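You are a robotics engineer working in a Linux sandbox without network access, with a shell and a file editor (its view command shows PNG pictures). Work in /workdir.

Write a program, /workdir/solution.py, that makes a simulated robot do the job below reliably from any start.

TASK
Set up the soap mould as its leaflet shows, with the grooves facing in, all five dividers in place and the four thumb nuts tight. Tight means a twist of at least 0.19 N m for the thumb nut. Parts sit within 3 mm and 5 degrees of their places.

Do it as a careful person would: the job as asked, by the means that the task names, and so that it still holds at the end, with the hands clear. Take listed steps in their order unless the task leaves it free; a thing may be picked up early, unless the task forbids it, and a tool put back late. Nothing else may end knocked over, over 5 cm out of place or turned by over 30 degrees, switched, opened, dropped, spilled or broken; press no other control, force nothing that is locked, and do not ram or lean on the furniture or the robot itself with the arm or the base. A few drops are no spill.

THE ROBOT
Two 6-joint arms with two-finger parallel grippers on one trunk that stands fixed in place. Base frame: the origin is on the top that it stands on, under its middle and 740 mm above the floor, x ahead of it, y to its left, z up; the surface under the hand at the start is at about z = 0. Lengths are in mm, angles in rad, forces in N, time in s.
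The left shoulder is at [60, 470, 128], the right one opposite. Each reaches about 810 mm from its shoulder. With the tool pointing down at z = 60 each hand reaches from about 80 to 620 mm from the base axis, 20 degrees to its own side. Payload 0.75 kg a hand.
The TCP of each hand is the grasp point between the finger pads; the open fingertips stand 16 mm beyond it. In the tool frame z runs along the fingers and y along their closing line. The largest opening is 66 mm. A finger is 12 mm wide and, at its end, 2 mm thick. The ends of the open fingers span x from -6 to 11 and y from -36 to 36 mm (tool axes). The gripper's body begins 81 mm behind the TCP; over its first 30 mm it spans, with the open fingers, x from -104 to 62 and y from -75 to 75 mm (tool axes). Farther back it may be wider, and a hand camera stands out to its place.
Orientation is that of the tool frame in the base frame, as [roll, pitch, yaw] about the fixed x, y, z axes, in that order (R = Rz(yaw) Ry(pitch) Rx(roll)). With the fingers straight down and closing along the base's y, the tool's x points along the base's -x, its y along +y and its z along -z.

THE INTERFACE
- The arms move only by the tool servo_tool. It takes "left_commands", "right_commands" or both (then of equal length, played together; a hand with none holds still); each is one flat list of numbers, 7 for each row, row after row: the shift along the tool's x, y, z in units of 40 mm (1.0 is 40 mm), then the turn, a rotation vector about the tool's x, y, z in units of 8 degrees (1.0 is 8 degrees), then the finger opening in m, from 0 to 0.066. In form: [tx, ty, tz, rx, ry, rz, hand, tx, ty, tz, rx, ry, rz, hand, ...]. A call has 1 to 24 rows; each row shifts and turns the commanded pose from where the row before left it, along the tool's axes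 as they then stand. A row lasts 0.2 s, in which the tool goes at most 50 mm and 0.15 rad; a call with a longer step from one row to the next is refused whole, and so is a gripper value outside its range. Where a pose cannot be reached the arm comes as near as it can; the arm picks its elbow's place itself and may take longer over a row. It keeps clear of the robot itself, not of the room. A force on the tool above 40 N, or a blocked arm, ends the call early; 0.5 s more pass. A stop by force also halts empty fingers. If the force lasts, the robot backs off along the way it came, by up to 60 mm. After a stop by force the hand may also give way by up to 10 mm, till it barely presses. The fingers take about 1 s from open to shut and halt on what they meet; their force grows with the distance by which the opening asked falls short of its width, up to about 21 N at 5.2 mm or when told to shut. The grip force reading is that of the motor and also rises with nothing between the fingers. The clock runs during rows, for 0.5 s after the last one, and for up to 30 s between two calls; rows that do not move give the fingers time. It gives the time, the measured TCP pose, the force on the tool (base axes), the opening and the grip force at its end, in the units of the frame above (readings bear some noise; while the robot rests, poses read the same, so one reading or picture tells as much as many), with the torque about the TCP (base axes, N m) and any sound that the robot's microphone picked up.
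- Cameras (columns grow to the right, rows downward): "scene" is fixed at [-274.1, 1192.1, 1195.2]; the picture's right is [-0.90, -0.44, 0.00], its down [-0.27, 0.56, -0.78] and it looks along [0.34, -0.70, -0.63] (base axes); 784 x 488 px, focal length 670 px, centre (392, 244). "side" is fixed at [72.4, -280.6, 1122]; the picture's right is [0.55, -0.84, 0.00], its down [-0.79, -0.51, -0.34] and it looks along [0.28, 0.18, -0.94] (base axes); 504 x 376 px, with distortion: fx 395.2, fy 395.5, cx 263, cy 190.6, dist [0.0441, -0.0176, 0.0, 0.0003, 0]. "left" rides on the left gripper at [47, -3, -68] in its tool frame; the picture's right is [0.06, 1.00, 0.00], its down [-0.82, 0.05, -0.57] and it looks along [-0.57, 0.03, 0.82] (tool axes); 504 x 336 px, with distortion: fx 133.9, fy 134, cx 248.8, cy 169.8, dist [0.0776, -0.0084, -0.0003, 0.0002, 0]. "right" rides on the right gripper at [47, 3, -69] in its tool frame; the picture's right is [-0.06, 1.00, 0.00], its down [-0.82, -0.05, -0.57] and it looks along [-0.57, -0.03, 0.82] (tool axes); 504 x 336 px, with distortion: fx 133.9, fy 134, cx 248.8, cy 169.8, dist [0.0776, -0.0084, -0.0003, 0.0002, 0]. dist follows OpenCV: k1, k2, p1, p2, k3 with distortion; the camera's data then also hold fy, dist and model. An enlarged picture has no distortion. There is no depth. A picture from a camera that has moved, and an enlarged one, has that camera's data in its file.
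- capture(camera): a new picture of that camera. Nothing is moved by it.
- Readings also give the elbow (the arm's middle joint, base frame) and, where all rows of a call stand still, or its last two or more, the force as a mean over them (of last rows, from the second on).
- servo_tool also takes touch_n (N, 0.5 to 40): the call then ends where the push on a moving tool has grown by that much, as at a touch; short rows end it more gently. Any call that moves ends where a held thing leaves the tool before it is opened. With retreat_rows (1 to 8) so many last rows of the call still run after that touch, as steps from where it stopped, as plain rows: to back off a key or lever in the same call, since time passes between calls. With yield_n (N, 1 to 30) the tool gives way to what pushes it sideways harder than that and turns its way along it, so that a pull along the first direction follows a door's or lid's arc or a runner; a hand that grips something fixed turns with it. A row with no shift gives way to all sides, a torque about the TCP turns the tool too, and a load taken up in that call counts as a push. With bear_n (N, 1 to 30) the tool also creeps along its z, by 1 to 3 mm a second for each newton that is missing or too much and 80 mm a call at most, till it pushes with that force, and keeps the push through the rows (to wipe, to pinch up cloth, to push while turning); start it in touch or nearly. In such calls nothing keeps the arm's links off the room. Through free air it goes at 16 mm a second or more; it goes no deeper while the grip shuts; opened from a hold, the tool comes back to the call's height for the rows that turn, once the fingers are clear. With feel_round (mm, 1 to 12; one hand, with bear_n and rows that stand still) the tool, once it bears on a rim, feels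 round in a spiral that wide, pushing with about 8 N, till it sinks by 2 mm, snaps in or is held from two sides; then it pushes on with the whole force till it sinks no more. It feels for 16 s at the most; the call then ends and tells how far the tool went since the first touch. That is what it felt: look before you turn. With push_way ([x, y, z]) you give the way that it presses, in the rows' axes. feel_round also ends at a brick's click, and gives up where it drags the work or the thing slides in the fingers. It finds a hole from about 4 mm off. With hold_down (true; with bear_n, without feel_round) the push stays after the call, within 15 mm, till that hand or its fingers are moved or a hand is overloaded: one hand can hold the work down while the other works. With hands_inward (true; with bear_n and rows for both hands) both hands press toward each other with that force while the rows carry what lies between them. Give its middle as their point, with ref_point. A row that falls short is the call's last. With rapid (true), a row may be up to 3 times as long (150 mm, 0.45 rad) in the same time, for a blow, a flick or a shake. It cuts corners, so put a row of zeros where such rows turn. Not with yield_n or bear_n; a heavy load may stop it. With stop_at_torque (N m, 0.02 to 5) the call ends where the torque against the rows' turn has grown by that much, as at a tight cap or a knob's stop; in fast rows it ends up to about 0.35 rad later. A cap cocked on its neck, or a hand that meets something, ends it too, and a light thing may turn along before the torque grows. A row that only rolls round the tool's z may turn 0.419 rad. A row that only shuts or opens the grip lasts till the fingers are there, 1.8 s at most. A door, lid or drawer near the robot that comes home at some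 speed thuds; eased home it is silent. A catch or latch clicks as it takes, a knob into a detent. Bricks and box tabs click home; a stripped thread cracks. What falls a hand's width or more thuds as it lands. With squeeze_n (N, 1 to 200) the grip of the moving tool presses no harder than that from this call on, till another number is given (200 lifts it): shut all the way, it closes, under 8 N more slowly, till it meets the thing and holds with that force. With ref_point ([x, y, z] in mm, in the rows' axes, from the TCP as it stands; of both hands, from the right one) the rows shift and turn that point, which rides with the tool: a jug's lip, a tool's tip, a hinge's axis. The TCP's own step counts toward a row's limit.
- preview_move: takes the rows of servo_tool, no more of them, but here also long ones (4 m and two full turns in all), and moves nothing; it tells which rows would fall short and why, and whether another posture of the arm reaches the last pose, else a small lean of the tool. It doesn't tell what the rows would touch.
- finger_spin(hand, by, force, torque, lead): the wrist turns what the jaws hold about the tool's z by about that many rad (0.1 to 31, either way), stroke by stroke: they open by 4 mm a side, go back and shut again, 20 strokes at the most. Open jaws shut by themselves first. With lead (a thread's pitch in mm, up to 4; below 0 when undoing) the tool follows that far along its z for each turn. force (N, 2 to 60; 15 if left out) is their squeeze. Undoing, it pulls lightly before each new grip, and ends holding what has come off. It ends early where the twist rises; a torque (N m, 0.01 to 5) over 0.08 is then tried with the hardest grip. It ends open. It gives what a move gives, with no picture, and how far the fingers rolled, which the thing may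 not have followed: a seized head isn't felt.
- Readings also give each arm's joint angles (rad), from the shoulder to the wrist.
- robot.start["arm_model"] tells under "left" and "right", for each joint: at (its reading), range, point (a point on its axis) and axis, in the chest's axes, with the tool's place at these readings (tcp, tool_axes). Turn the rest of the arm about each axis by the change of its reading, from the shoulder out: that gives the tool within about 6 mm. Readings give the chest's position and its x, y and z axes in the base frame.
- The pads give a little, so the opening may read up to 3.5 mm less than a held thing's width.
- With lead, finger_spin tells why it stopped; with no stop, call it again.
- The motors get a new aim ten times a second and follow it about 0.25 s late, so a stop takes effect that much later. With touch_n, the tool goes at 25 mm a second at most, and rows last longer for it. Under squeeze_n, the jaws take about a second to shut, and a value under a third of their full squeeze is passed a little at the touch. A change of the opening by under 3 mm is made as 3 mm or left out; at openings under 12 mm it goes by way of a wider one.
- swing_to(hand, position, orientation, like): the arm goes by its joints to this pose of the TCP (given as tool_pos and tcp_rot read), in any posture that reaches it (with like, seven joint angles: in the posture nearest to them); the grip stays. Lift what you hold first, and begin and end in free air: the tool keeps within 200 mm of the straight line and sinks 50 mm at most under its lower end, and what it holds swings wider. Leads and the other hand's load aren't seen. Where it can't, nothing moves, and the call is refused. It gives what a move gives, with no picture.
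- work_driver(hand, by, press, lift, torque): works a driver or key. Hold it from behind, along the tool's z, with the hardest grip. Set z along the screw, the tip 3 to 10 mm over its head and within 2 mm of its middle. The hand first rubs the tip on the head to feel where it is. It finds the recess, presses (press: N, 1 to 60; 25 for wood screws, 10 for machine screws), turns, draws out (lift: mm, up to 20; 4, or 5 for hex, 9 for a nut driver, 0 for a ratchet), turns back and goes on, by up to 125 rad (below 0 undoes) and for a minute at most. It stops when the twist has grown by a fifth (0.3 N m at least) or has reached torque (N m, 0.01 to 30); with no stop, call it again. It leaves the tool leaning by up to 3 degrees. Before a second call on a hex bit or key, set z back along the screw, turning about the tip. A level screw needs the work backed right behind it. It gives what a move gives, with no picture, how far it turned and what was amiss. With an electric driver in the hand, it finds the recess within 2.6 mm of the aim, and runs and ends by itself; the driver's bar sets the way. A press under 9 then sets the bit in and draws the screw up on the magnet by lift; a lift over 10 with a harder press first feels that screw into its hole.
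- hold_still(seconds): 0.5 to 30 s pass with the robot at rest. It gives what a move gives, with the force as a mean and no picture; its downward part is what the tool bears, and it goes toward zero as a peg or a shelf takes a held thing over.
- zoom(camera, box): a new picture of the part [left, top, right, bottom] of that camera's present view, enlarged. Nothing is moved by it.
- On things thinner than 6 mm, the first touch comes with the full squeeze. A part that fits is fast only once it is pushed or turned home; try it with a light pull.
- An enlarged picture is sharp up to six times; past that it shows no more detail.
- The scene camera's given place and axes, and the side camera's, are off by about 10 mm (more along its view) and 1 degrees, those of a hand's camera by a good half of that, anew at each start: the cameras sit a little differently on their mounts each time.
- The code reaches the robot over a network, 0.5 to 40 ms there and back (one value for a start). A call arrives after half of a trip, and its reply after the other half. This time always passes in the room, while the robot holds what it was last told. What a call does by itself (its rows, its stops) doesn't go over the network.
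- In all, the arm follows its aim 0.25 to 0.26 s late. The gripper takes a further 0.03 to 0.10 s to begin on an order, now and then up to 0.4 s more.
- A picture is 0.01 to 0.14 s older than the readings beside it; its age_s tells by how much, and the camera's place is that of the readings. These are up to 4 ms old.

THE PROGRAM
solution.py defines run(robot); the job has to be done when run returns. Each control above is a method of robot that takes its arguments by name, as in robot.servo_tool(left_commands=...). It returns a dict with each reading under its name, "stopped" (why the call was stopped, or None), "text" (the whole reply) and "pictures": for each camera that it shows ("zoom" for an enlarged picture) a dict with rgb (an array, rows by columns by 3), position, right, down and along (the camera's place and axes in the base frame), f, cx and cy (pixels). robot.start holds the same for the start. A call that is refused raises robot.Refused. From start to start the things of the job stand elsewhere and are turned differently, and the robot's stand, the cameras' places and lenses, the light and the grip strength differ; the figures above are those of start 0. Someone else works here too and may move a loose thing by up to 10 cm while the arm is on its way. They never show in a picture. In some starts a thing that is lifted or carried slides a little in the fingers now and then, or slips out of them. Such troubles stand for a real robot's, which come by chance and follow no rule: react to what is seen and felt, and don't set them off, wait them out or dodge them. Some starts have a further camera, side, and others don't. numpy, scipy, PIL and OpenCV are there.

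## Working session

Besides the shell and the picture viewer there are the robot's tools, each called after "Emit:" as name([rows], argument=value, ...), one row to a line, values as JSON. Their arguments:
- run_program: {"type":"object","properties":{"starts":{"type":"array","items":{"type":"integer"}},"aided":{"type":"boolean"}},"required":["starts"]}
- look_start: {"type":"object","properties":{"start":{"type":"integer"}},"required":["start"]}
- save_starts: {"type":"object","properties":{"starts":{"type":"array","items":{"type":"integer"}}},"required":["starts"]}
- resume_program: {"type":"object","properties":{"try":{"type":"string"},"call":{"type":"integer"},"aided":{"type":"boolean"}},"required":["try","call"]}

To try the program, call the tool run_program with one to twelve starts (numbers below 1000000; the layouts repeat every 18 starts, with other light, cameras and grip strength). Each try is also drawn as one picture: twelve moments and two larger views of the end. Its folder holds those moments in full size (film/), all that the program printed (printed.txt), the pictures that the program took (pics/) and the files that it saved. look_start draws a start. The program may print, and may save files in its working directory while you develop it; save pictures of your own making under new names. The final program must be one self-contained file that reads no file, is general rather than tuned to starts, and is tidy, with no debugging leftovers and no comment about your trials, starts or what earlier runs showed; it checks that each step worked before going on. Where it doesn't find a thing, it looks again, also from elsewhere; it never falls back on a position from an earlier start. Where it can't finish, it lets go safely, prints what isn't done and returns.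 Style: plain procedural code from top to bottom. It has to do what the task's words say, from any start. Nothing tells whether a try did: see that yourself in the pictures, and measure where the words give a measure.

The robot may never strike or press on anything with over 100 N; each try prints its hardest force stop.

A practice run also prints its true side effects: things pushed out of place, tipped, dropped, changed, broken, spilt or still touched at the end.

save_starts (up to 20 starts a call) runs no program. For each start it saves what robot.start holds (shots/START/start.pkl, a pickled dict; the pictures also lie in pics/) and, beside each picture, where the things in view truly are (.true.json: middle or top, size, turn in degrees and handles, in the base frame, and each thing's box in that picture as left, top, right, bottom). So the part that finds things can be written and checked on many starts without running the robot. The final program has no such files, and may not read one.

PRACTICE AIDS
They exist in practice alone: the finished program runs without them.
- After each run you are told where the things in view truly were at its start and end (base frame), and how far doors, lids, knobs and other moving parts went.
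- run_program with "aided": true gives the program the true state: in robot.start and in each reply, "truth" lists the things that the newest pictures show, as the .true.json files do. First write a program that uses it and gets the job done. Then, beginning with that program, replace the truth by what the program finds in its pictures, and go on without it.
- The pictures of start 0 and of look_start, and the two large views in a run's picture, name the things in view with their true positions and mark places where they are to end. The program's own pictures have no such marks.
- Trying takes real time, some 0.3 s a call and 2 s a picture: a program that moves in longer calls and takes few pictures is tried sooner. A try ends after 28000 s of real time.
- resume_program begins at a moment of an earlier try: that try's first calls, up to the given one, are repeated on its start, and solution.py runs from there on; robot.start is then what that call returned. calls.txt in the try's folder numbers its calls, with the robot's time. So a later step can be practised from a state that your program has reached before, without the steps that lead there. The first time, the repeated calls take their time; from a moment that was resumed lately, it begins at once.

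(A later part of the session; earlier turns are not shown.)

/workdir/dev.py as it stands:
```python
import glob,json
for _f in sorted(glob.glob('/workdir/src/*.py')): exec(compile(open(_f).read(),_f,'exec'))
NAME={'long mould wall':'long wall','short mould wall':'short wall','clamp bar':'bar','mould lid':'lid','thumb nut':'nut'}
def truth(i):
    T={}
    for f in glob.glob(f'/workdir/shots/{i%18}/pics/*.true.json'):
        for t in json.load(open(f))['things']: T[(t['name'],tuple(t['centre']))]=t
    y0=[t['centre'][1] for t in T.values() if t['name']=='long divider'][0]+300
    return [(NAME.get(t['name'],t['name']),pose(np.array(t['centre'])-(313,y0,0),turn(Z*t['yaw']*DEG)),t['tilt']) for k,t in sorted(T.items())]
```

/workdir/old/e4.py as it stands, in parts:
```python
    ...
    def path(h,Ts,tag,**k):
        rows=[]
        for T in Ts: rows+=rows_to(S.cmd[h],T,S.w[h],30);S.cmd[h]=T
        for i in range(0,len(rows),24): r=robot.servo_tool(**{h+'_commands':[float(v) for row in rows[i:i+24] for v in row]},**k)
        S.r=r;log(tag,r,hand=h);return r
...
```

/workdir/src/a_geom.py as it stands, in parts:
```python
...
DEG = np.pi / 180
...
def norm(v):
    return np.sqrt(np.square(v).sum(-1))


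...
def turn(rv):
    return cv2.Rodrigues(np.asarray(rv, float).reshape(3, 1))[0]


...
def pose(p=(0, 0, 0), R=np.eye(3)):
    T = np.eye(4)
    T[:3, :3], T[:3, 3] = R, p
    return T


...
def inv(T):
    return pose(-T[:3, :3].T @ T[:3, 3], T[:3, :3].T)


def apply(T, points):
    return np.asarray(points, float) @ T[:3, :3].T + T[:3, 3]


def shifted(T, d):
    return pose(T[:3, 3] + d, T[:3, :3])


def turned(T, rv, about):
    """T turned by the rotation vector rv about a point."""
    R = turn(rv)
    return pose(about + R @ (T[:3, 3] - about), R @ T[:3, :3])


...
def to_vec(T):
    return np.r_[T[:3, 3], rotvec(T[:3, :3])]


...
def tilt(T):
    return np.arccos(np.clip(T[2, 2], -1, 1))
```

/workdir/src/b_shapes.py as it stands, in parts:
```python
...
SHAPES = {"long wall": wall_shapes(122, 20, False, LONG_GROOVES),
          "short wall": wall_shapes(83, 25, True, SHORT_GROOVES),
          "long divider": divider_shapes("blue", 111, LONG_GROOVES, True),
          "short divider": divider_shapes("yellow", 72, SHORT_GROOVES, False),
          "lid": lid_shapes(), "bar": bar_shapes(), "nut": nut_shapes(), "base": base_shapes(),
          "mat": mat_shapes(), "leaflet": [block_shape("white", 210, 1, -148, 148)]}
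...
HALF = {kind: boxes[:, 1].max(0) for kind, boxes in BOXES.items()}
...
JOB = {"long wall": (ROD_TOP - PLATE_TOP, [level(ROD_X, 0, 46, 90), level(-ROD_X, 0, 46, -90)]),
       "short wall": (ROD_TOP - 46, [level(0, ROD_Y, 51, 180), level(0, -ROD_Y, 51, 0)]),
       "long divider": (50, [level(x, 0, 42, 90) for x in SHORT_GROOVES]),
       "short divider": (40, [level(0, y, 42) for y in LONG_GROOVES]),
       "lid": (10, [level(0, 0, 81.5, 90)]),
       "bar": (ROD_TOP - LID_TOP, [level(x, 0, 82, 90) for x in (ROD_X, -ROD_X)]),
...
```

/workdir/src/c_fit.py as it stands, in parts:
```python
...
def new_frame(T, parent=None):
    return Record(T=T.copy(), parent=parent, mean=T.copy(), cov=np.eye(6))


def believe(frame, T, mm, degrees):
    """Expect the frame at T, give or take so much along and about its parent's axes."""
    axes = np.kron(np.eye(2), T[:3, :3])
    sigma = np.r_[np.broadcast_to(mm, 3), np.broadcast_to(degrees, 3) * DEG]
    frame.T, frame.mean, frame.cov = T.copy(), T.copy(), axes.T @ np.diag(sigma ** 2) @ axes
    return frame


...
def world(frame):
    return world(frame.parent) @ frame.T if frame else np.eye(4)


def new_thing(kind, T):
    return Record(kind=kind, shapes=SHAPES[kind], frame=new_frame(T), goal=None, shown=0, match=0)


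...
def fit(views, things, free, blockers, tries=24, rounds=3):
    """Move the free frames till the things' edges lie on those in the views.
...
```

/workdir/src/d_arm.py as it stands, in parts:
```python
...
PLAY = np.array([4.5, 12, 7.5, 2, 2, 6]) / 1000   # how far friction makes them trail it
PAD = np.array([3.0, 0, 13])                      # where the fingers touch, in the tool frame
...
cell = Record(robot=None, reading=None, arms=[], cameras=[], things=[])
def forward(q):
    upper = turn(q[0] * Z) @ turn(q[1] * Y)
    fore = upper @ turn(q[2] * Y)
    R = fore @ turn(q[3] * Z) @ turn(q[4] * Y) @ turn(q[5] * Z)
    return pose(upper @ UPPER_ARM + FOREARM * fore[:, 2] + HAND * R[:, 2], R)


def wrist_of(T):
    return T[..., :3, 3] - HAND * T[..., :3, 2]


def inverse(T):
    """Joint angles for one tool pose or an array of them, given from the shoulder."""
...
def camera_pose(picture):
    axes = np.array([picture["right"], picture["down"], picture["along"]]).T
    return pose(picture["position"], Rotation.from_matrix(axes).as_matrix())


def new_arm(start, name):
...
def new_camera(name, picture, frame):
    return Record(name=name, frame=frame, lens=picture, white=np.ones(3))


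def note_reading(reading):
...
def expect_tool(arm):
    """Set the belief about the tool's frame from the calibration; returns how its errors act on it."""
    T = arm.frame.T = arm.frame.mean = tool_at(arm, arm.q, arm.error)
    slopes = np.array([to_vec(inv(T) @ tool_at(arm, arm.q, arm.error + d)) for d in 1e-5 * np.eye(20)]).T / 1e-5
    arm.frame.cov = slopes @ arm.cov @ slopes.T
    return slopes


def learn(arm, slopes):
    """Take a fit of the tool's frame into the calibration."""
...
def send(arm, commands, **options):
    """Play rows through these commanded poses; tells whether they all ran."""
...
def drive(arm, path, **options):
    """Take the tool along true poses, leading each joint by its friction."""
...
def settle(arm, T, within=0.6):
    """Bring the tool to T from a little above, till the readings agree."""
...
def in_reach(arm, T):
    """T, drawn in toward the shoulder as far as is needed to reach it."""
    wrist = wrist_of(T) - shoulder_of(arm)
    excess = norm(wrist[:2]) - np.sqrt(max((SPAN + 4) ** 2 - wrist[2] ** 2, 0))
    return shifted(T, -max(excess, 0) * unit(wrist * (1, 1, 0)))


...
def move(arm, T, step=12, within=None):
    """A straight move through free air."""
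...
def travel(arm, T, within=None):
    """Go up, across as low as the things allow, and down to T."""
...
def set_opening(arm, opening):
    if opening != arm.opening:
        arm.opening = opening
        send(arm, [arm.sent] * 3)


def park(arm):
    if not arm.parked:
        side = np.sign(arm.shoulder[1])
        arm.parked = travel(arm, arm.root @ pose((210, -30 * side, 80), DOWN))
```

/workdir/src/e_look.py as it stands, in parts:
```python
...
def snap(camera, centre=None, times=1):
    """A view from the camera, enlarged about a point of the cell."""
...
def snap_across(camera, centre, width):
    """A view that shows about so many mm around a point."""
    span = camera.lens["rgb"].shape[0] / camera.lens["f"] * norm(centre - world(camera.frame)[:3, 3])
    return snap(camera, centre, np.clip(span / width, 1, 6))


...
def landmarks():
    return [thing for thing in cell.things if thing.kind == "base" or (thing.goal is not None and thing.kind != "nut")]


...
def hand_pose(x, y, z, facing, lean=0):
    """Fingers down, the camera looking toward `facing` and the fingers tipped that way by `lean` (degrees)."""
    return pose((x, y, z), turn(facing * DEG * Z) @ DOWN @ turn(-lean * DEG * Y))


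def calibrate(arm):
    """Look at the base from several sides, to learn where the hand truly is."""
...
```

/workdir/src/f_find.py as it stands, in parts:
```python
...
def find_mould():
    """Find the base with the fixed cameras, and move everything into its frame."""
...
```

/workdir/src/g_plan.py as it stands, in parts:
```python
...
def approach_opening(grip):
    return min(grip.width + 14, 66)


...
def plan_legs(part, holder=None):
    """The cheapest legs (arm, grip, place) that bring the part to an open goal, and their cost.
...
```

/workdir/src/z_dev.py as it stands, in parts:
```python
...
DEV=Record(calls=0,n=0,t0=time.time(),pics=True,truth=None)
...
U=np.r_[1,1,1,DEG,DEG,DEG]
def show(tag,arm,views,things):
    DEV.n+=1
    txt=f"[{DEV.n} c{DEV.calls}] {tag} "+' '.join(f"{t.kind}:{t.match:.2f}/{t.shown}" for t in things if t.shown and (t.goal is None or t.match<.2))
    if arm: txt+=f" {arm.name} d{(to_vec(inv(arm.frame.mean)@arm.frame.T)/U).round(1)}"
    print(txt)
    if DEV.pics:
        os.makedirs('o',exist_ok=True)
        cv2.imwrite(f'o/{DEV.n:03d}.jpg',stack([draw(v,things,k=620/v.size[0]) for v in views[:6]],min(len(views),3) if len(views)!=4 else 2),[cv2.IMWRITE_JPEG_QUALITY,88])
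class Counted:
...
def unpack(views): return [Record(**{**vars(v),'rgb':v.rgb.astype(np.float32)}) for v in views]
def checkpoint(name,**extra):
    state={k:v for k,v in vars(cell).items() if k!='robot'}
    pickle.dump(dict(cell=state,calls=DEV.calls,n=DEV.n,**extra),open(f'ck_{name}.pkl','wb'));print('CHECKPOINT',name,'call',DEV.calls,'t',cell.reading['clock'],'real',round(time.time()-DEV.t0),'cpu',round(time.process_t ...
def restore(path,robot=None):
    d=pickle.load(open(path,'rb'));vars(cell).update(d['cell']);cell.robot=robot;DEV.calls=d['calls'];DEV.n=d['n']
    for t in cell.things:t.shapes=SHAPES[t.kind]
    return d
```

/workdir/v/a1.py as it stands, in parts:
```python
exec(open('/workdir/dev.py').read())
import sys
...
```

```bash
cd /workdir; cat > src/h_hand.py <<'E'


# ---------------------------------------------------------------- taking and placing

def misfit(part, T):
    """How far the part's corners are from where they would be at T: sideways and in height."""
    here = world(part.frame)
    if part.kind == "nut":
        corners = np.array([(0, 0, -8), (0, 0, 8)])
    else:
        corners = np.array(list(product((-1, 1), (0,), (-1, 1)))) * HALF[part.kind]
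    off = apply(here, corners) - apply(T, corners)
    return norm(off[:, :2]).max(), abs(off[:, 2]).max()


def expect_part(part, mm, degrees):
    believe(part.frame, part.frame.T, mm, degrees)
    if part.kind == "nut":
        part.frame.cov[5] = part.frame.cov[:, 5] = 1e-8 * np.eye(6)[5]


def close_views(arm, part):
    T, reach = world(part.frame), HALF[part.kind][0]
    ends = apply(T, [(-reach, 0, 0), (reach, 0, 0)])
    far = ends[np.argmin(ends @ arm.frame.T[:3, 0])]
    views = [snap(arm.camera), snap(arm.camera, T[:3, 3], 2.5 if reach > 20 else 3.5)]
    if reach > 20:
        views.append(snap(arm.camera, far, 3))
    return views + [snap_across(camera, T[:3, 3], 2 * reach + 70) for camera in cell.cameras]


def inspect(arm, part, mm, degrees):
    """Look at a part and the hand beside it, and fit both; tells whether the part was there."""
    views = close_views(arm, part)
    marks = [thing for thing in landmarks() if thing is not part] + [cell.things[1]]
    slopes = expect_tool(arm)
    expect_part(part, mm, degrees)
    free = [arm.frame, part.frame] + [believe(camera.frame, camera.frame.mean, 1, 0.07) for camera in cell.cameras]
    fit(views, [part] + marks, free, cell.things, 16)
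    show("inspect", arm, views, [part] + marks, part)  #D
    if part.match > 0.25 and part.shown > 20:
        learn(arm, slopes)
        return True
    for frame in free:
        frame.T = frame.mean
    return False


def hang(part, frame):
    """Let the part ride on a hand's frame, or on none."""
    part.frame.T, part.frame.parent = inv(world(frame)) @ world(part.frame), frame


def close_on(arm, part, grip):
    """Shut the fingers; tells whether they hold something of the right width."""
    set_opening(arm, 0)
    print("   closed", arm.width, cell.reading[arm.name + "_finger_force"])  #D
    if not max(grip.width - 4.5, 0.8) < arm.width < grip.width + 2:
        return False
    hang(part, arm.frame)
    held = part.frame.T
    if part.kind not in ("nut", "lid"):
        axis = held[:3, :3] @ grip.T[:3, 1]
        held = turned(held, np.cross(axis, Y), PAD)
    part.frame.T = shifted(held, -apply(held, apply(grip.T, PAD))[1] * Y)
    arm.load, arm.grip = part, grip
    return True


def let_go(arm):
    part, arm.load = arm.load, None
    hang(part, None)
    set_opening(arm, approach_opening(arm.grip))


def rise(arm, height):
    return move(arm, in_reach(arm, shifted(arm.frame.T, height * Z)), 6)


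def take(arm, part, grip):
    """Pick the part up from where it rests."""
    set_opening(arm, 66)
    travel(arm, in_reach(arm, shifted(world(part.frame) @ grip.T, HOVER * Z)))
    if not inspect(arm, part, 2.5, 1.5):
        return False
    target = world(part.frame) @ grip.T
    arm.opening = approach_opening(grip)
    move(arm, shifted(target, 24 * Z), 6, within=0.8)
    move(arm, target, 4)
    print("   at grip", (to_vec(inv(target) @ arm.frame.T) / U).round(1))  #D
    if not close_on(arm, part, grip):
        set_opening(arm, approach_opening(grip))
        rise(arm, HOVER)
        return False
    rise(arm, HOVER)
    return True


def check_load(arm):
    return inspect(arm, arm.load, (2.5, 0.6, 2.5), (1.5, 3, 1.2))


def line_up(arm, T, within):
    """Bring the held part to T, by looking and correcting."""
    part = arm.load
    for _ in range(6):
        if not check_load(arm):
            return False
        sideways, height = misfit(part, T)
        print("   line up", round(sideways, 2), round(height, 2), (world(part.frame)[:3, 3] - T[:3, 3]).round(1))  #D
        if sideways < within and height < 2:
            return True
        settle(arm, T @ inv(part.frame.T), within / 2)
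    return False


def lower(arm, depth, step):
    """Go straight down by so much; returns by how much the hand fell short."""
    start = arm.frame.T
    drive(arm, [shifted(start, -d * Z) for d in np.linspace(0, depth, int(depth / step) + 2)[1:]])
    off = arm.frame.T[:3, 3] - start[:3, 3] + depth * Z
    print("   lower", round(depth, 1), off.round(1), cell.reading[arm.name + "_wrist_force"])  #D
    return off[2]


def insert(arm, place):
    part = arm.load
    entry = shifted(place.T, (JOB[part.kind][0] + 4) * Z)
    travel(arm, shifted(entry, 4 * Z) @ inv(part.frame.T))
    if not line_up(arm, entry, 0.7):
        return False
    checkpoint("entry")  #D
    lower(arm, 13, 1.5)
    check_load(arm)
    print("   engaged", misfit(part, shifted(entry, -13 * Z)))  #D
    lower(arm, max(world(part.frame)[2, 3] - place.T[2, 3] + 1, 1), 3)
    check_load(arm)
    print("   seated", misfit(part, place.T))  #D
    let_go(arm)
    rise(arm, HOVER)
    inspect(arm, part, 2, 1.5)
    print("   left", misfit(part, place.T), (world(part.frame)[:3, 3] - place.T[:3, 3]).round(1))  #D
    if max(misfit(part, place.T)) < 2.5:
        part.goal = place.number
    return part.goal is not None


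def set_down(arm, place):
    part = arm.load
    above = shifted(place.T, 14 * Z)
    travel(arm, above @ inv(part.frame.T))
    if not line_up(arm, above, 3):
        return False
    lower(arm, world(part.frame)[2, 3] - place.T[2, 3] + 1, 2)
    let_go(arm)
    rise(arm, HOVER)
    return inspect(arm, part, 2, 1.5)
E
python - <<'E'
import re
p='/workdir/src/z_dev.py';s=open(p).read()
s=s.replace('''def show(tag,arm,views,things):''','''def show(tag,arm,views,things,part=None):''')
s=s.replace('''    print(txt)
''','''    if part: txt+=f" part d{(to_vec(inv(part.frame.mean)@part.frame.T)/U).round(1)}"
    print(txt)
''')
s=s[:s.index('def checkpoint')]+'''def checkpoint(name,**extra):
    note_reading(cell.robot.hold_still(seconds=0.5))
    state={k:v for k,v in vars(cell).items() if k!='robot'};f=os.path.abspath(f'ck_{DEV.calls}.pkl')
    pickle.dump(dict(cell=state,calls=DEV.calls,n=DEV.n,name=name,**extra),open(f,'wb'));print('CHECKPOINT',name,'call',DEV.calls,'t',cell.reading['clock'],'real',round(time.time()-DEV.t0),'cpu',round(time.process_time()))
    open('/workdir/cks.txt','a').write(f+' '+' '.join(map(str,ck_key(cell.reading)))+'\\n')
def ck_key(r): return [r['clock'],*r['left_tool_pos'],*r['right_tool_pos']]
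def find_ck(start):
    k=os.getcwd().split('_start')[1].split('_')[0]
    L=[l.split() for l in open('/workdir/cks.txt') if f'_start{k}/' in l or f'_start{k}_' in l]
    best=min(L[::-1],key=lambda l:abs(np.array(l[1:],float)-ck_key(start)).sum());print('RESUME',best,ck_key(start));return best[0]
def restore(path,robot=None):
    d=pickle.load(open(path,'rb'));vars(cell).update(d['cell']);cell.robot=robot;DEV.calls=d['calls'];DEV.n=d['n']
    for t in cell.things:t.shapes=SHAPES[t.kind]
    return d
NAME={'long mould wall':'long wall','short mould wall':'short wall','clamp bar':'bar','mould lid':'lid','thumb nut':'nut'}
def truth(i):
    import glob,json
    T={}
    for f in glob.glob(f'/workdir/shots/{i%18}/pics/*.true.json'):
        for t in json.load(open(f))['things']: T[(t['name'],tuple(t['centre']))]=t
    y0=[t['centre'][1] for t in T.values() if t['name']=='long divider'][0]+300
    return [(NAME.get(t['name'],t['name']),pose(np.array(t['centre'])-(313,y0,0),turn(Z*t['yaw']*DEG)),t['tilt']) for k,t in sorted(T.items())]
def add_truth(i):
    for k,T,t in truth(i):
        if t>10 and k!='nut': T=T@pose(R=turn(t*DEG*X))
        cell.things.append(new_thing(k,T))
def desc(leg):
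    arm,g,p=leg;pad=apply(g.T,PAD);z=g.T[:3,2]
    return f"{arm.name[0]}[x{pad[0]:.0f} l{np.degrees(np.arccos(np.clip(-z[2],-1,1))):.0f}]>{p.use}({p.T[0,3]:.0f},{p.T[1,3]:.0f},{p.T[2,3]:.0f} y{np.degrees(np.arctan2(p.T[1,0],p.T[0,0])):.0f} t{tilt(p.T)/DEG:.0f})"
def start_no(): return int(os.getcwd().split('_start')[1].split('_')[0])
'''
open(p,'w').write(s)
open('/workdir/dev.py','w').write('''import glob,json,sys
for _f in sorted(glob.glob('/workdir/src/*.py')): exec(compile(open(_f).read(),_f,'exec'))
def load(i):
    d=restore(f'/workdir/runs/{"010" if i<9 else "011"}_start{i}/ck_survey.pkl');return unpack(d['views'])
''')
E
cat > x3.py <<'E'
def run(robot):
    robot=Counted(robot);start=robot.start
    if start['clock']>1:
        d=restore(find_ck(start),robot)
    else:
        cell.robot,cell.things=robot,[]
        cell.arms=[new_arm(start,name) for name in("left","right")]
        cell.cameras=[new_camera(name,p,new_frame(camera_pose(p))) for name,p in start["pictures"].items() if name in("scene","side")]
        note_reading(start)
        for arm in cell.arms: park(arm)
        assert find_mould()
        for camera in cell.cameras: camera.frame.mean=camera.frame.T
        for arm in cell.arms:
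            calibrate(arm);park(arm)
        add_truth(start_no())
        checkpoint('survey')
    for kind in list(JOB)[:2]:
        while any(p.kind==kind and p.goal is None for p in cell.things):
            (legs,cost),part=min([(plan_legs(p),p) for p in cell.things if p.kind==kind and p.goal is None],key=lambda e:e[0][1])
            print('PLAN',kind,part.frame.T[:3,3],round(cost,1),*map(desc,legs))
            arm,grip,place=legs[0]
            if place.use=='air': return
            for o in cell.arms:
                if o is not arm: park(o)
            assert take(arm,part,grip)
            assert (insert if place.use=='goal' else set_down)(arm,place)
            checkpoint('leg')
E
./mk.sh x3.py; cat mk.sh
```

```text
#!/bin/bash
cd /workdir; cat src/[a-y]_*.py src/z_dev.py "$@" > solution.py && python -c "import solution"
```

Emit:
run_program(starts=[1,4], aided=true)

```text
start 1: the program crashed; ended at 240 s after 230 calls; force stops 0; side effects: none; picture: runs/012_start1/film.png
truly, at the start (base frame, mm): long mould wall middle [460.0, -5.0, 30.0], turned -90.0 degrees; short mould wall middle [303.0, -183.0, 35.0], turned -180.0 degrees; long divider middle [460.0, -305.0, 26.0], turned -90.0 degrees; clamp bar middle [425.0, 290.0, 16.0], turned -90.0 degrees; long mould wall middle [518.0, -5.0, 30.0], turned 90.0 degrees; short mould wall middle [303.0, -233.0, 35.0], turned 0.0 degrees; long divider middle [518.0, -305.0, 26.0], turned -90.0 degrees; clamp bar middle [475.0, 290.0, 16.0], turned -90.0 degrees; short divider middle [310.0, -295.0, 26.0], turned 0.0 degrees; short divider middle [310.0, -347.0, 26.0], turned 0.0 degrees; short divider middle [310.0, -399.0, 26.0], turned 0.0 degrees; mould lid middle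 [218.0, 261.0, 32.0], turned 81.0 degrees; thumb nut middle [379.0, 396.0, 18.0], turned -141.0 degrees; thumb nut middle [575.0, 368.0, 11.0], turned -16.0 degrees; thumb nut middle [520.0, 323.0, 18.0], turned 71.0 degrees; thumb nut middle [518.0, 188.0, 18.0], turned -109.0 degrees
truly, at the end (base frame, mm): long mould wall middle [238.0, -4.0, 47.0], turned -90.0 degrees; short mould wall middle [303.0, -183.0, 35.0], turned -180.0 degrees; long divider middle [460.0, -305.0, 26.0], turned -90.0 degrees; clamp bar middle [425.0, 290.0, 16.0], turned -90.0 degrees; long mould wall middle [388.0, -4.0, 47.0], turned 90.0 degrees; short mould wall middle [313.0, -118.0, 68.0], turned 0.0 degrees; long divider middle [518.0, -305.0, 26.0], turned -90.0 degrees; clamp bar middle [475.0, 290.0, 16.0], turned -90.0 degrees; short divider middle [310.0, -295.0, 26.0], turned 0.0 degrees; short divider middle [310.0, -347.0, 26.0], turned 0.0 degrees; short divider middle [310.0, -399.0, 26.0], turned 0.0 degrees; mould lid middle [218.0, 261.0, 32.0], turned 81.0 degrees; thumb nut middle [379.0, 396.0, 18.0], turned -141.0 degrees; thumb nut middle [575.0, 368.0, 11.0], turned -16.0 degrees; thumb nut middle [520.0, 323.0, 18.0], turned 71.0 degrees; thumb nut middle [518.0, 188.0, 18.0], turned -109.0 degrees
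Traceback (most recent call last):
  File "solution.py", line 1352, in run
    assert (insert if place.use=='goal' else set_down)(arm,place)
           ~~~~~~~~~~~~~~~~~~~~~~~~~~~~~~~~~~~~~~~~~~~^^^^^^^^^^^
AssertionError

start 4: the program crashed; ended at 152 s after 120 calls; force stops 0; side effects: mould side0 is still touched; picture: runs/012_start4/film.png
truly, at the start (base frame, mm): long mould wall middle [460.0, -105.0, 30.0], turned -90.0 degrees; short mould wall middle [240.0, -271.0, 35.0], turned 0.0 degrees; long divider middle [460.0, -405.0, 26.0], turned -90.0 degrees; clamp bar middle [425.0, 190.0, 16.0], turned -90.0 degrees; long mould wall middle [518.0, -105.0, 30.0], turned 90.0 degrees; short mould wall middle [220.0, -318.0, 35.0], turned -1.0 degrees; long divider middle [518.0, -405.0, 26.0], turned -90.0 degrees; clamp bar middle [475.0, 190.0, 16.0], turned -90.0 degrees; short divider middle [310.0, -395.0, 26.0], turned 0.0 degrees; short divider middle [310.0, -447.0, 26.0], turned 0.0 degrees; short divider middle [310.0, -499.0, 26.0], turned 0.0 degrees; mould lid middle [227.0, 219.0, 32.0], turned 155.0 degrees; thumb nut middle [439.0, 345.0, 10.0], turned 26.0 degrees; thumb nut middle [544.0, 272.0, 18.0], turned 11.0 degrees; thumb nut middle [583.0, 179.0, 8.0], turned 46.0 degrees; thumb nut middle [525.0, 59.0, 18.0], turned 125.0 degrees
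truly, at the end (base frame, mm): long mould wall middle [389.0, -104.0, 128.0], turned 90.0 degrees; short mould wall middle [240.0, -271.0, 35.0], turned 0.0 degrees; long divider middle [460.0, -405.0, 26.0], turned -90.0 degrees; clamp bar middle [425.0, 190.0, 16.0], turned -90.0 degrees; long mould wall middle [518.0, -105.0, 30.0], turned 90.0 degrees; short mould wall middle [220.0, -318.0, 35.0], turned -1.0 degrees; long divider middle [518.0, -405.0, 26.0], turned -90.0 degrees; clamp bar middle [475.0, 190.0, 16.0], turned -90.0 degrees; short divider middle [310.0, -395.0, 26.0], turned 0.0 degrees; short divider middle [310.0, -447.0, 26.0], turned 0.0 degrees; short divider middle [310.0, -499.0, 26.0], turned 0.0 degrees; mould lid middle [227.0, 219.0, 32.0], turned 155.0 degrees; thumb nut middle [439.0, 345.0, 10.0], turned 26.0 degrees; thumb nut middle [544.0, 272.0, 18.0], turned 11.0 degrees; thumb nut middle [583.0, 179.0, 8.0], turned 46.0 degrees; thumb nut middle [525.0, 59.0, 18.0], turned 125.0 degrees
Traceback (most recent call last):
  File "solution.py", line 1352, in run
    assert (insert if place.use=='goal' else set_down)(arm,place)
           ~~~~~~~~~~~~~~~~~~~~~~~~~~~~~~~~~~~~~~~~~~~^^^^^^^^^^^
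AssertionError
```

```bash
cd /workdir; sed -n '/CHECKPOINT survey/,$p' runs/012_start1/log.txt | cut -c1-210; echo; sed -n '/CHECKPOINT survey/,$p' runs/012_start4/log.txt | cut -c1-210
```

```text
CHECKPOINT survey call 41 t 79.1 real 62 cpu 3
PLAN long wall [147.   0.  30.] 0.6 r[x14 l24]>goal(-75,0,46 y-90 t0)
[12 c48] inspect long wall:0.60/640 base:0.36/848 mat:0.59/348 right d[ 4.1  0.7 -1.3 -0.6 -0.1 -0.1] part d[ 0.2  0.8 -0.5  0.5  0.  -0. ]
      settle [ 1.3 -0.4  2.3] 0.49
      settle [-0.5  0.3  0.3] 0.41
   at grip [-1.  -1.3  1.5  0.4 -0.2  0. ]
   closed 15.3 29.1
[13 c60] inspect long wall:0.55/738 base:0.50/692 mat:0.46/467 right d[-0.5 -1.1  0.5 -0.4  0.  -0.2] part d[ 0.2  0.1  0.4  0.4 -0.2 -0.1]
   line up 2.78 9.85 [-1.2  0.8  8.9]
      settle [ 1.  -0.4 -0.5] 0.08
      settle [-1.  -0.  -0.3] 0.38
      settle [ 0.1 -0.3 -0.3] 0.23
      settle [ 0.1 -0.3 -0.2] 0.09
[14 c69] inspect long wall:0.55/739 base:0.51/699 mat:0.47/462 right d[-0.1 -0.7  0.2 -0.1 -0.   0. ] part d[-0.  0.  0.  0. -0. -0.]
   line up 0.68 0.69 [-0.5 -0.3 -0.5]
CHECKPOINT entry call 70 t 109.2 real 96 cpu 4
   lower 13 [0.4 0.8 1.3] [1.2, 0.2, 3.8]
[15 c76] inspect long wall:0.57/736 base:0.51/687 mat:0.46/452 right d[-0.1 -0.  -0.1 -0.   0.   0. ] part d[-0.   0.   0.1  0.   0.   0. ]
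   engaged (np.float64(0.6617442569099246), np.float64(0.7325740084658605))
   lower 69.2 [0.7 0.1 1.9] [1.1, 0.6, 3.7]
[16 c83] inspect long wall:0.55/726 base:0.47/873 mat:0.42/388 right d[0.5 0.3 0.  0.2 0.1 0.2] part d[ 0.2 -0.1 -0.5 -0.1 -0.5  0.1]
   seated (np.float64(1.1700041211152787), np.float64(1.0949665773893322))
[17 c90] inspect long wall:0.58/708 base:0.48/967 mat:0.44/462 right d[ 0.1  0.  -0.2  0.  -0.   0. ] part d[ 0.1 -0.2 -0.2  0.5  0.1 -0. ]
   left (np.float64(0.9311327041504054), np.float64(0.6147784731219303)) [0.2 0.6 0.4]
CHECKPOINT leg call 91 t 124.7 real 127 cpu 6
PLAN long wall [205.   0.  30.] 1.4 r[x-14 l40]>goal(75,0,46 y90 t0)
[18 c98] inspect long wall:0.59/724 base:0.40/503 mat:0.69/373 right d[0.6 1.2 0.6 0.  0.1 0.1] part d[-0.6 -1.2 -0.2 -0.8  0.1  0. ]
      settle [ 0.6 -1.2 -1.9] 0.25
      settle [0.1 0.1 0.5] 0.14
   at grip [ 1.  -0.7  0.2  0.2  0.  -0.2]
   closed 15.3 29.0
[19 c110] inspect long wall:0.58/790 base:0.50/707 mat:0.57/375 right d[ 0.2 -0.3 -0.  -0.2  0.1  0. ] part d[-0.2  0.  -0.3  0.2  0.2 -0. ]
   line up 2.2 10.61 [-1.5  0.3  9.8]
      settle [ 2.3 -1.7 -0.1] 0.48
      settle [-1.1  0.6 -0.8] 0.45
      settle [ 0.3 -0.  -0.3] 0.24
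      settle [ 0.4 -0.8 -0.4] 0.26
      settle [0.3 1.  0.7] 0.4
[20 c120] inspect long wall:0.57/796 base:0.50/712 mat:0.56/374 right d[ 0.2 -0.2 -0.2 -0.1  0.1  0.1] part d[-0.1  0.  -0.  -0.  -0.   0. ]
   line up 1.15 1.88 [0.1 1.  1.1]
      settle [-0.3 -0.7 -0.9] 0.38
      settle [-0.4  1.3  1.3] 0.21
      settle [ 0.9  0.  -0.3] 0.1
      settle [ 0.5  0.2 -0.2] 0.28
      settle [-0.  -2.5 -0.6] 0.4
[21 c130] inspect long wall:0.56/793 base:0.51/687 mat:0.56/374 right d[-0.  -0.1  0.  -0.   0.1  0. ] part d[ 0.4 -0.  -0.2 -0.1 -0.   0. ]
   line up 2.33 1.0 [ 0.1 -2.1 -0.8]
      settle [-0.8  1.4  1.5] 0.14
      settle [ 0.  -0.4  0.1] 0.29
      settle [ 0.8  0.7 -0.2] 0.39
      settle [-0.4  2.  -0.3] 0.11
      settle [ 0.2 -0.8  0.7] 0.25
[22 c140] inspect long wall:0.58/792 base:0.51/702 mat:0.57/374 right d[ 0.1 -0.2  0.3 -0.2  0.   0. ] part d[-0.3  0.   0.2  0.1  0.  -0. ]
   line up 0.88 1.17 [ 0.  -0.8  0.8]
      settle [-0.3 -0.7 -0.6] 0.23
      settle [1.2 0.1 0.4] 0.13
      settle [-1.8 -0.6 -2.4] 0.55
      settle [-0.3 -0.2  1.4] 0.34
      settle [ 0.4 -0.4  1.3] 0.33
[23 c150] inspect long wall:0.56/793 base:0.49/707 mat:0.57/373 right d[-0.  -0.  -0.2 -0.1  0.   0. ] part d[ 0.3 -0.  -0.2 -0.1  0.   0. ]
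   line up 0.91 1.69 [ 0.3 -0.2  1.3]
      settle [-0.1  0.9 -0.3] 0.25
      settle [ 0.7 -0.5  0.5] 0.21
      settle [-0.5 -0.2 -0.6] 0.36
      settle [ 1.1 -0.6  0.6] 0.1
      settle [0.3 0.4 0. ] 0.27
[24 c160] inspect long wall:0.58/795 base:0.52/708 mat:0.57/375 right d[ 0.1 -0.2  0.1 -0.1  0.   0. ] part d[-0.3 -0.   0.3 -0.  -0.  -0. ]
   line up 0.68 0.82 [0.2 0.3 0.4]
CHECKPOINT entry call 161 t 183.1 real 206 cpu 10
   lower 13 [-0.2  0.3  1.1] [1.3, 0.1, 3.6]
[25 c167] inspect long wall:0.58/798 base:0.52/680 mat:0.57/374 right d[ 0.2 -0.2  0.2 -0.   0.1  0. ] part d[-0.  -0.1 -0.1 -0.2  0.4 -0.1]
   engaged (np.float64(1.112913644530826), np.float64(1.2673402436319208))
   lower 69.4 [ 1.1 -0.5  1.5] [0.4, -2.4, 4.4]
[26 c174] inspect long wall:0.54/784 base:0.44/706 mat:0.58/390 right d[ 0.3 -0.3  0.3 -0.2 -0.  -0.1] part d[ 0.1 -0.1  0.6 -0.3 -0.5  0.1]
   seated (np.float64(1.4087921302451292), np.float64(1.3032378622492935))
[27 c181] inspect long wall:0.56/705 base:0.42/875 mat:0.56/371 right d[ 0.2  0.  -0.1  0.   0.1  0. ] part d[-0.1  0.1 -0.1 -0.4  0.   0. ]
   left (np.float64(1.4255282568092948), np.float64(1.0932829177389216)) [0.6 0.7 0.9]
CHECKPOINT leg call 182 t 198.6 real 243 cpu 11
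PLAN short wall [ -10. -228.   35.] 0.0 r[x0 l0]>goal(0,-114,51 y0 t0)
[28 c190] inspect short wall:0.68/611 base:0.31/440 mat:0.38/355 right d[-0.9 -0.2 -0.1 -0.1  0.1 -0.1] part d[ 0.1 -0.5  0.1 -0.7 -0.3  0. ]
      settle [-0.4  0.1 -1.5] 0.29
   at grip [ 0.3  0.4 -1.  -0.   0.1 -0.1]
   closed 15.3 29.5
[29 c201] inspect short wall:0.52/691 base:0.33/366 mat:0.44/323 right d[ 0.1 -0.4  0.3 -0.1 -0.2 -0. ] part d[-0.6  0.1  0.3  0.7  0.1 -0.1]
   line up 2.01 0.71 [-1.7  0.4  0.6]
      settle [ 0.4  0.4 -0.3] 0.32
      settle [ 0.1 -0.4 -0.6] 0.19
      settle [0.6 0.4 0.4] 0.11
      settle [ 0.2  0.2 -0.4] 0.17
[30 c210] inspect short wall:0.52/692 base:0.31/361 mat:0.43/308 right d[ 0.2 -0.1  0.2 -0.1 -0.1 -0. ] part d[ 0. -0.  0. -0.  0. -0.]
   line up 0.34 0.56 [-0.   0.2 -0.6]
CHECKPOINT entry call 211 t 227.3 real 277 cpu 13
   lower 13 [-0.   0.3  1.2] [1.8, 0.3, 3.5]
[31 c217] inspect short wall:0.54/692 base:0.32/357 mat:0.42/292 right d[ 0.1 -0.2  0.6 -0.1 -0.  -0. ] part d[-0.1 -0.1  0.1 -0.2  0.  -0. ]
   engaged (np.float64(0.6474358387995529), np.float64(0.2627479477440602))
   lower 48.4 [ 0.4 -0.  17.9] [-2.2, -2.5, 26.3]
[32 c223] inspect short wall:0.51/645 base:0.33/403 mat:0.42/300 right d[-0.6  0.1  0.5 -0.1 -0.  -0. ] part d[-1.  -0.4  0.3 -1.5  3.6  0.1]
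   seated (np.float64(1.7504974103975113), np.float64(21.139707142968575))
[33 c230] inspect short wall:0.53/696 base:0.41/457 mat:0.40/312 right d[-0.  -0.1  0.4 -0.  -0.1 -0. ] part d[-0.1  0.  -0.   0.  -0.  -0. ]
   left (np.float64(1.8538360405863201), np.float64(21.11319162620009)) [-0.4  0.3 16.7]

CHECKPOINT survey call 42 t 79.8 real 63 cpu 3
PLAN long wall [147.   0.  30.] 0.2 r[x14 l0]>goal(75,0,46 y90 t0)
[12 c49] inspect long wall:0.56/772 base:0.33/964 mat:0.46/284 right d[ 1.   0.1 -2.  -0.6 -0.2  0. ] part d[-0.4  0.4  0.3  0.2 -0.1 -0. ]
      settle [-1.4  0.7 -2.5] 0.29
      settle [ 0.8 -1.6  2. ] 0.46
      settle [ 0.3  1.5 -1.5] 0.31
      settle [-0.2 -2.2  0.2] 0.44
      settle [-0.8  0.4 -0.8] 0.34
   at grip [ 1.3  0.3 -3.  -0.3  0.1 -0. ]
   closed 15.2 33.0
[13 c65] inspect long wall:0.55/625 base:0.41/609 mat:0.49/413 right d[ 1.6 -0.4 -0.6  0.  -0.1  0. ] part d[ 1.2 -0.1 -0.8 -0.4 -0.2  0.1]
   line up 1.66 6.32 [ 0.8 -0.2  6. ]
      settle [ 0.8 -1.   0.8] 0.37
      settle [ 1.  -0.7  1.6] 0.15
      settle [-1.3  1.1 -2.2] 0.29
      settle [0.4 0.5 1. ] 0.16
      settle [-0.2  0.4  0.5] 0.39
[14 c75] inspect long wall:0.54/635 base:0.41/594 mat:0.48/369 right d[ 0.5 -0.2  0.   0.  -0.   0. ] part d[ 0.  -0.   0.1 -0.1  0.1  0. ]
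   line up 0.76 0.71 [-0.1 -0.   0.5]
      settle [ 0.1  0.2 -0.5] 0.21
      settle [-0.1  0.3 -0.8] 0.22
      settle [-0.7  0.9  0.1] 0.39
      settle [-0.9  0.4  1. ] 0.29
      settle [ 1.1 -0.6  0.8] 0.26
[15 c85] inspect long wall:0.54/634 base:0.41/595 mat:0.48/370 right d[ 0.5 -0.2 -0.1 -0.  -0.1  0. ] part d[-0.  0. -0.  0. -0. -0.]
   line up 1.88 1.19 [ 1.3 -1.1  0.9]
      settle [-2.1  0.4 -2.5] 0.15
      settle [-0.  -0.6  1.1] 0.13
      settle [1.1 1.  0. ] 0.45
      settle [ 0.3 -0.1  0.5] 0.25
      settle [0.7 0.3 1.6] 0.18
[16 c95] inspect long wall:0.54/631 base:0.41/599 mat:0.49/371 right d[ 0.6  0.1  0.  -0.   0.  -0. ] part d[ 0.   0.   0.   0.1 -0.  -0. ]
   line up 0.81 1.61 [ 0.6 -0.3  1.6]
      settle [-0.7 -0.6 -4.9] 0.37
      settle [ 0.1 -0.5  3.2] 0.28
      settle [-0.5  0.4 -4.2] 0.29
      settle [-0.1  0.6  2.5] 0.34
      settle [0.7 0.1 2.5] 0.21
[17 c105] inspect long wall:0.55/629 base:0.41/595 mat:0.49/372 right d[ 0.4 -0.4 -0.1  0.  -0.1  0.1] part d[ 0.1  0.  -0.1  0.  -0.  -0. ]
   line up 1.45 2.73 [ 1.2 -0.2  2.6]
      settle [-0.3  0.5 -0.9] 0.27
      settle [ 1.1 -0.3 -0.2] 0.23
      settle [ 0.4 -0.4  1.3] 0.43
      settle [ 0.2  0.1 -1.2] 0.07
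      settle [-1.4  0.8 -1. ] 0.12
[18 c115] inspect long wall:0.55/631 base:0.40/599 mat:0.48/369 right d[ 0.4 -0.1  0.   0.   0.1  0. ] part d[-0.1  0.   0.1  0.   0.  -0. ]
   line up 1.64 1.11 [-1.4  0.3 -0.9]
      settle [-0.6 -0.9  0. ] 0.33
      settle [ 0.4  0.7 -0.1] 0.38
      settle [ 0.2 -0.7  2.2] 0.22
      settle [-0.6  0.1 -1.7] 0.16
      settle [1.3 0.8 1. ] 0.24
```

```bash
cd /workdir; cat > x4.py <<'E'
def run(robot):
    robot=Counted(robot);start=robot.start
    cell.robot,cell.things=robot,[]
    cell.arms=[new_arm(start,name) for name in("left","right")]
    note_reading(start)
    arm=cell.arms[1];log=[]
    def go(qs,tag):
        send(arm,[forward(q) for q in qs]);log.append((tag,qs[-1].copy(),arm.q.copy(),np.array(cell.reading['right_joint angles']),cell.reading['right_wrist_force'],cell.reading['clock']))
    for name,T in (('far',hand_pose(380,-20,140,90,15)),('near',hand_pose(313,-150,120,0,0))):
        q0=inverse(inv(arm.root)@T);print(q0,norm(wrist_of(T)-arm.shoulder))
        go([q0-2*PLAY-.004,q0-2*PLAY-.004],name+'init')
        go([q0,q0],name+'init')
        q=q0.copy()
        for k in range(20): q=q+0.0005;go([q],name+'up')
        for k in range(36): q=q-np.array([.5,1,.8,.5,.5,.6])/1000;go([q],name+'down')
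        for k in range(6):
            go([q0-2*PLAY-.004]*2+[q0,q0],name+'rep')
        for k in range(6):
            go([q0-2*PLAY-.006]*2+[q0-d for d in (.005,.004,.003,.002,.001,0)],name+'slow')
        for k in range(6):
            go([q0+PLAY*a*(-1)**n for n,a in enumerate(np.repeat(np.linspace(1.8,0.6,11),1))]+[q0],name+'dither')
        for k in range(3):
            note_reading(robot.hold_still(seconds=3));log.append((name+'hold',q0,arm.q.copy(),np.array(cell.reading['right_joint angles']),0,0))
    pickle.dump(log,open('log.pkl','wb'))
E
./mk.sh x4.py
```

```text
(no output)
```

Emit:
run_program(starts=[1], aided=true)

```text
start 1: the program ran to its end; ended at 191 s after 158 calls; force stops 0; side effects: none; picture: runs/013_start1/film.png
truly, at the start (base frame, mm): long mould wall middle [460.0, -5.0, 30.0], turned -90.0 degrees; short mould wall middle [303.0, -183.0, 35.0], turned -180.0 degrees; long divider middle [460.0, -305.0, 26.0], turned -90.0 degrees; clamp bar middle [425.0, 290.0, 16.0], turned -90.0 degrees; long mould wall middle [518.0, -5.0, 30.0], turned 90.0 degrees; short mould wall middle [303.0, -233.0, 35.0], turned 0.0 degrees; long divider middle [518.0, -305.0, 26.0], turned -90.0 degrees; clamp bar middle [475.0, 290.0, 16.0], turned -90.0 degrees; short divider middle [310.0, -295.0, 26.0], turned 0.0 degrees; short divider middle [310.0, -347.0, 26.0], turned 0.0 degrees; short divider middle [310.0, -399.0, 26.0], turned 0.0 degrees; mould lid middle [218.0, 261.0, 32.0], turned 81.0 degrees; thumb nut middle [379.0, 396.0, 18.0], turned -141.0 degrees; thumb nut middle [575.0, 368.0, 11.0], turned -16.0 degrees; thumb nut middle [520.0, 323.0, 18.0], turned 71.0 degrees; thumb nut middle [518.0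, 188.0, 18.0], turned -109.0 degrees
truly, at the end (base frame, mm): long mould wall middle [460.0, -5.0, 30.0], turned -90.0 degrees; short mould wall middle [303.0, -183.0, 35.0], turned -180.0 degrees; long divider middle [460.0, -305.0, 26.0], turned -90.0 degrees; clamp bar middle [425.0, 290.0, 16.0], turned -90.0 degrees; long mould wall middle [518.0, -5.0, 30.0], turned 90.0 degrees; short mould wall middle [303.0, -233.0, 35.0], turned 0.0 degrees; long divider middle [518.0, -305.0, 26.0], turned -90.0 degrees; clamp bar middle [475.0, 290.0, 16.0], turned -90.0 degrees; short divider middle [310.0, -295.0, 26.0], turned 0.0 degrees; short divider middle [310.0, -347.0, 26.0], turned 0.0 degrees; short divider middle [310.0, -399.0, 26.0], turned 0.0 degrees; mould lid middle [218.0, 261.0, 32.0], turned 81.0 degrees; thumb nut middle [379.0, 396.0, 18.0], turned -141.0 degrees; thumb nut middle [575.0, 368.0, 11.0], turned -16.0 degrees; thumb nut middle [520.0, 323.0, 18.0], turned 71.0 degrees; thumb nut middle [518.0, 188.0, 18.0], turned -109.0 degrees
```

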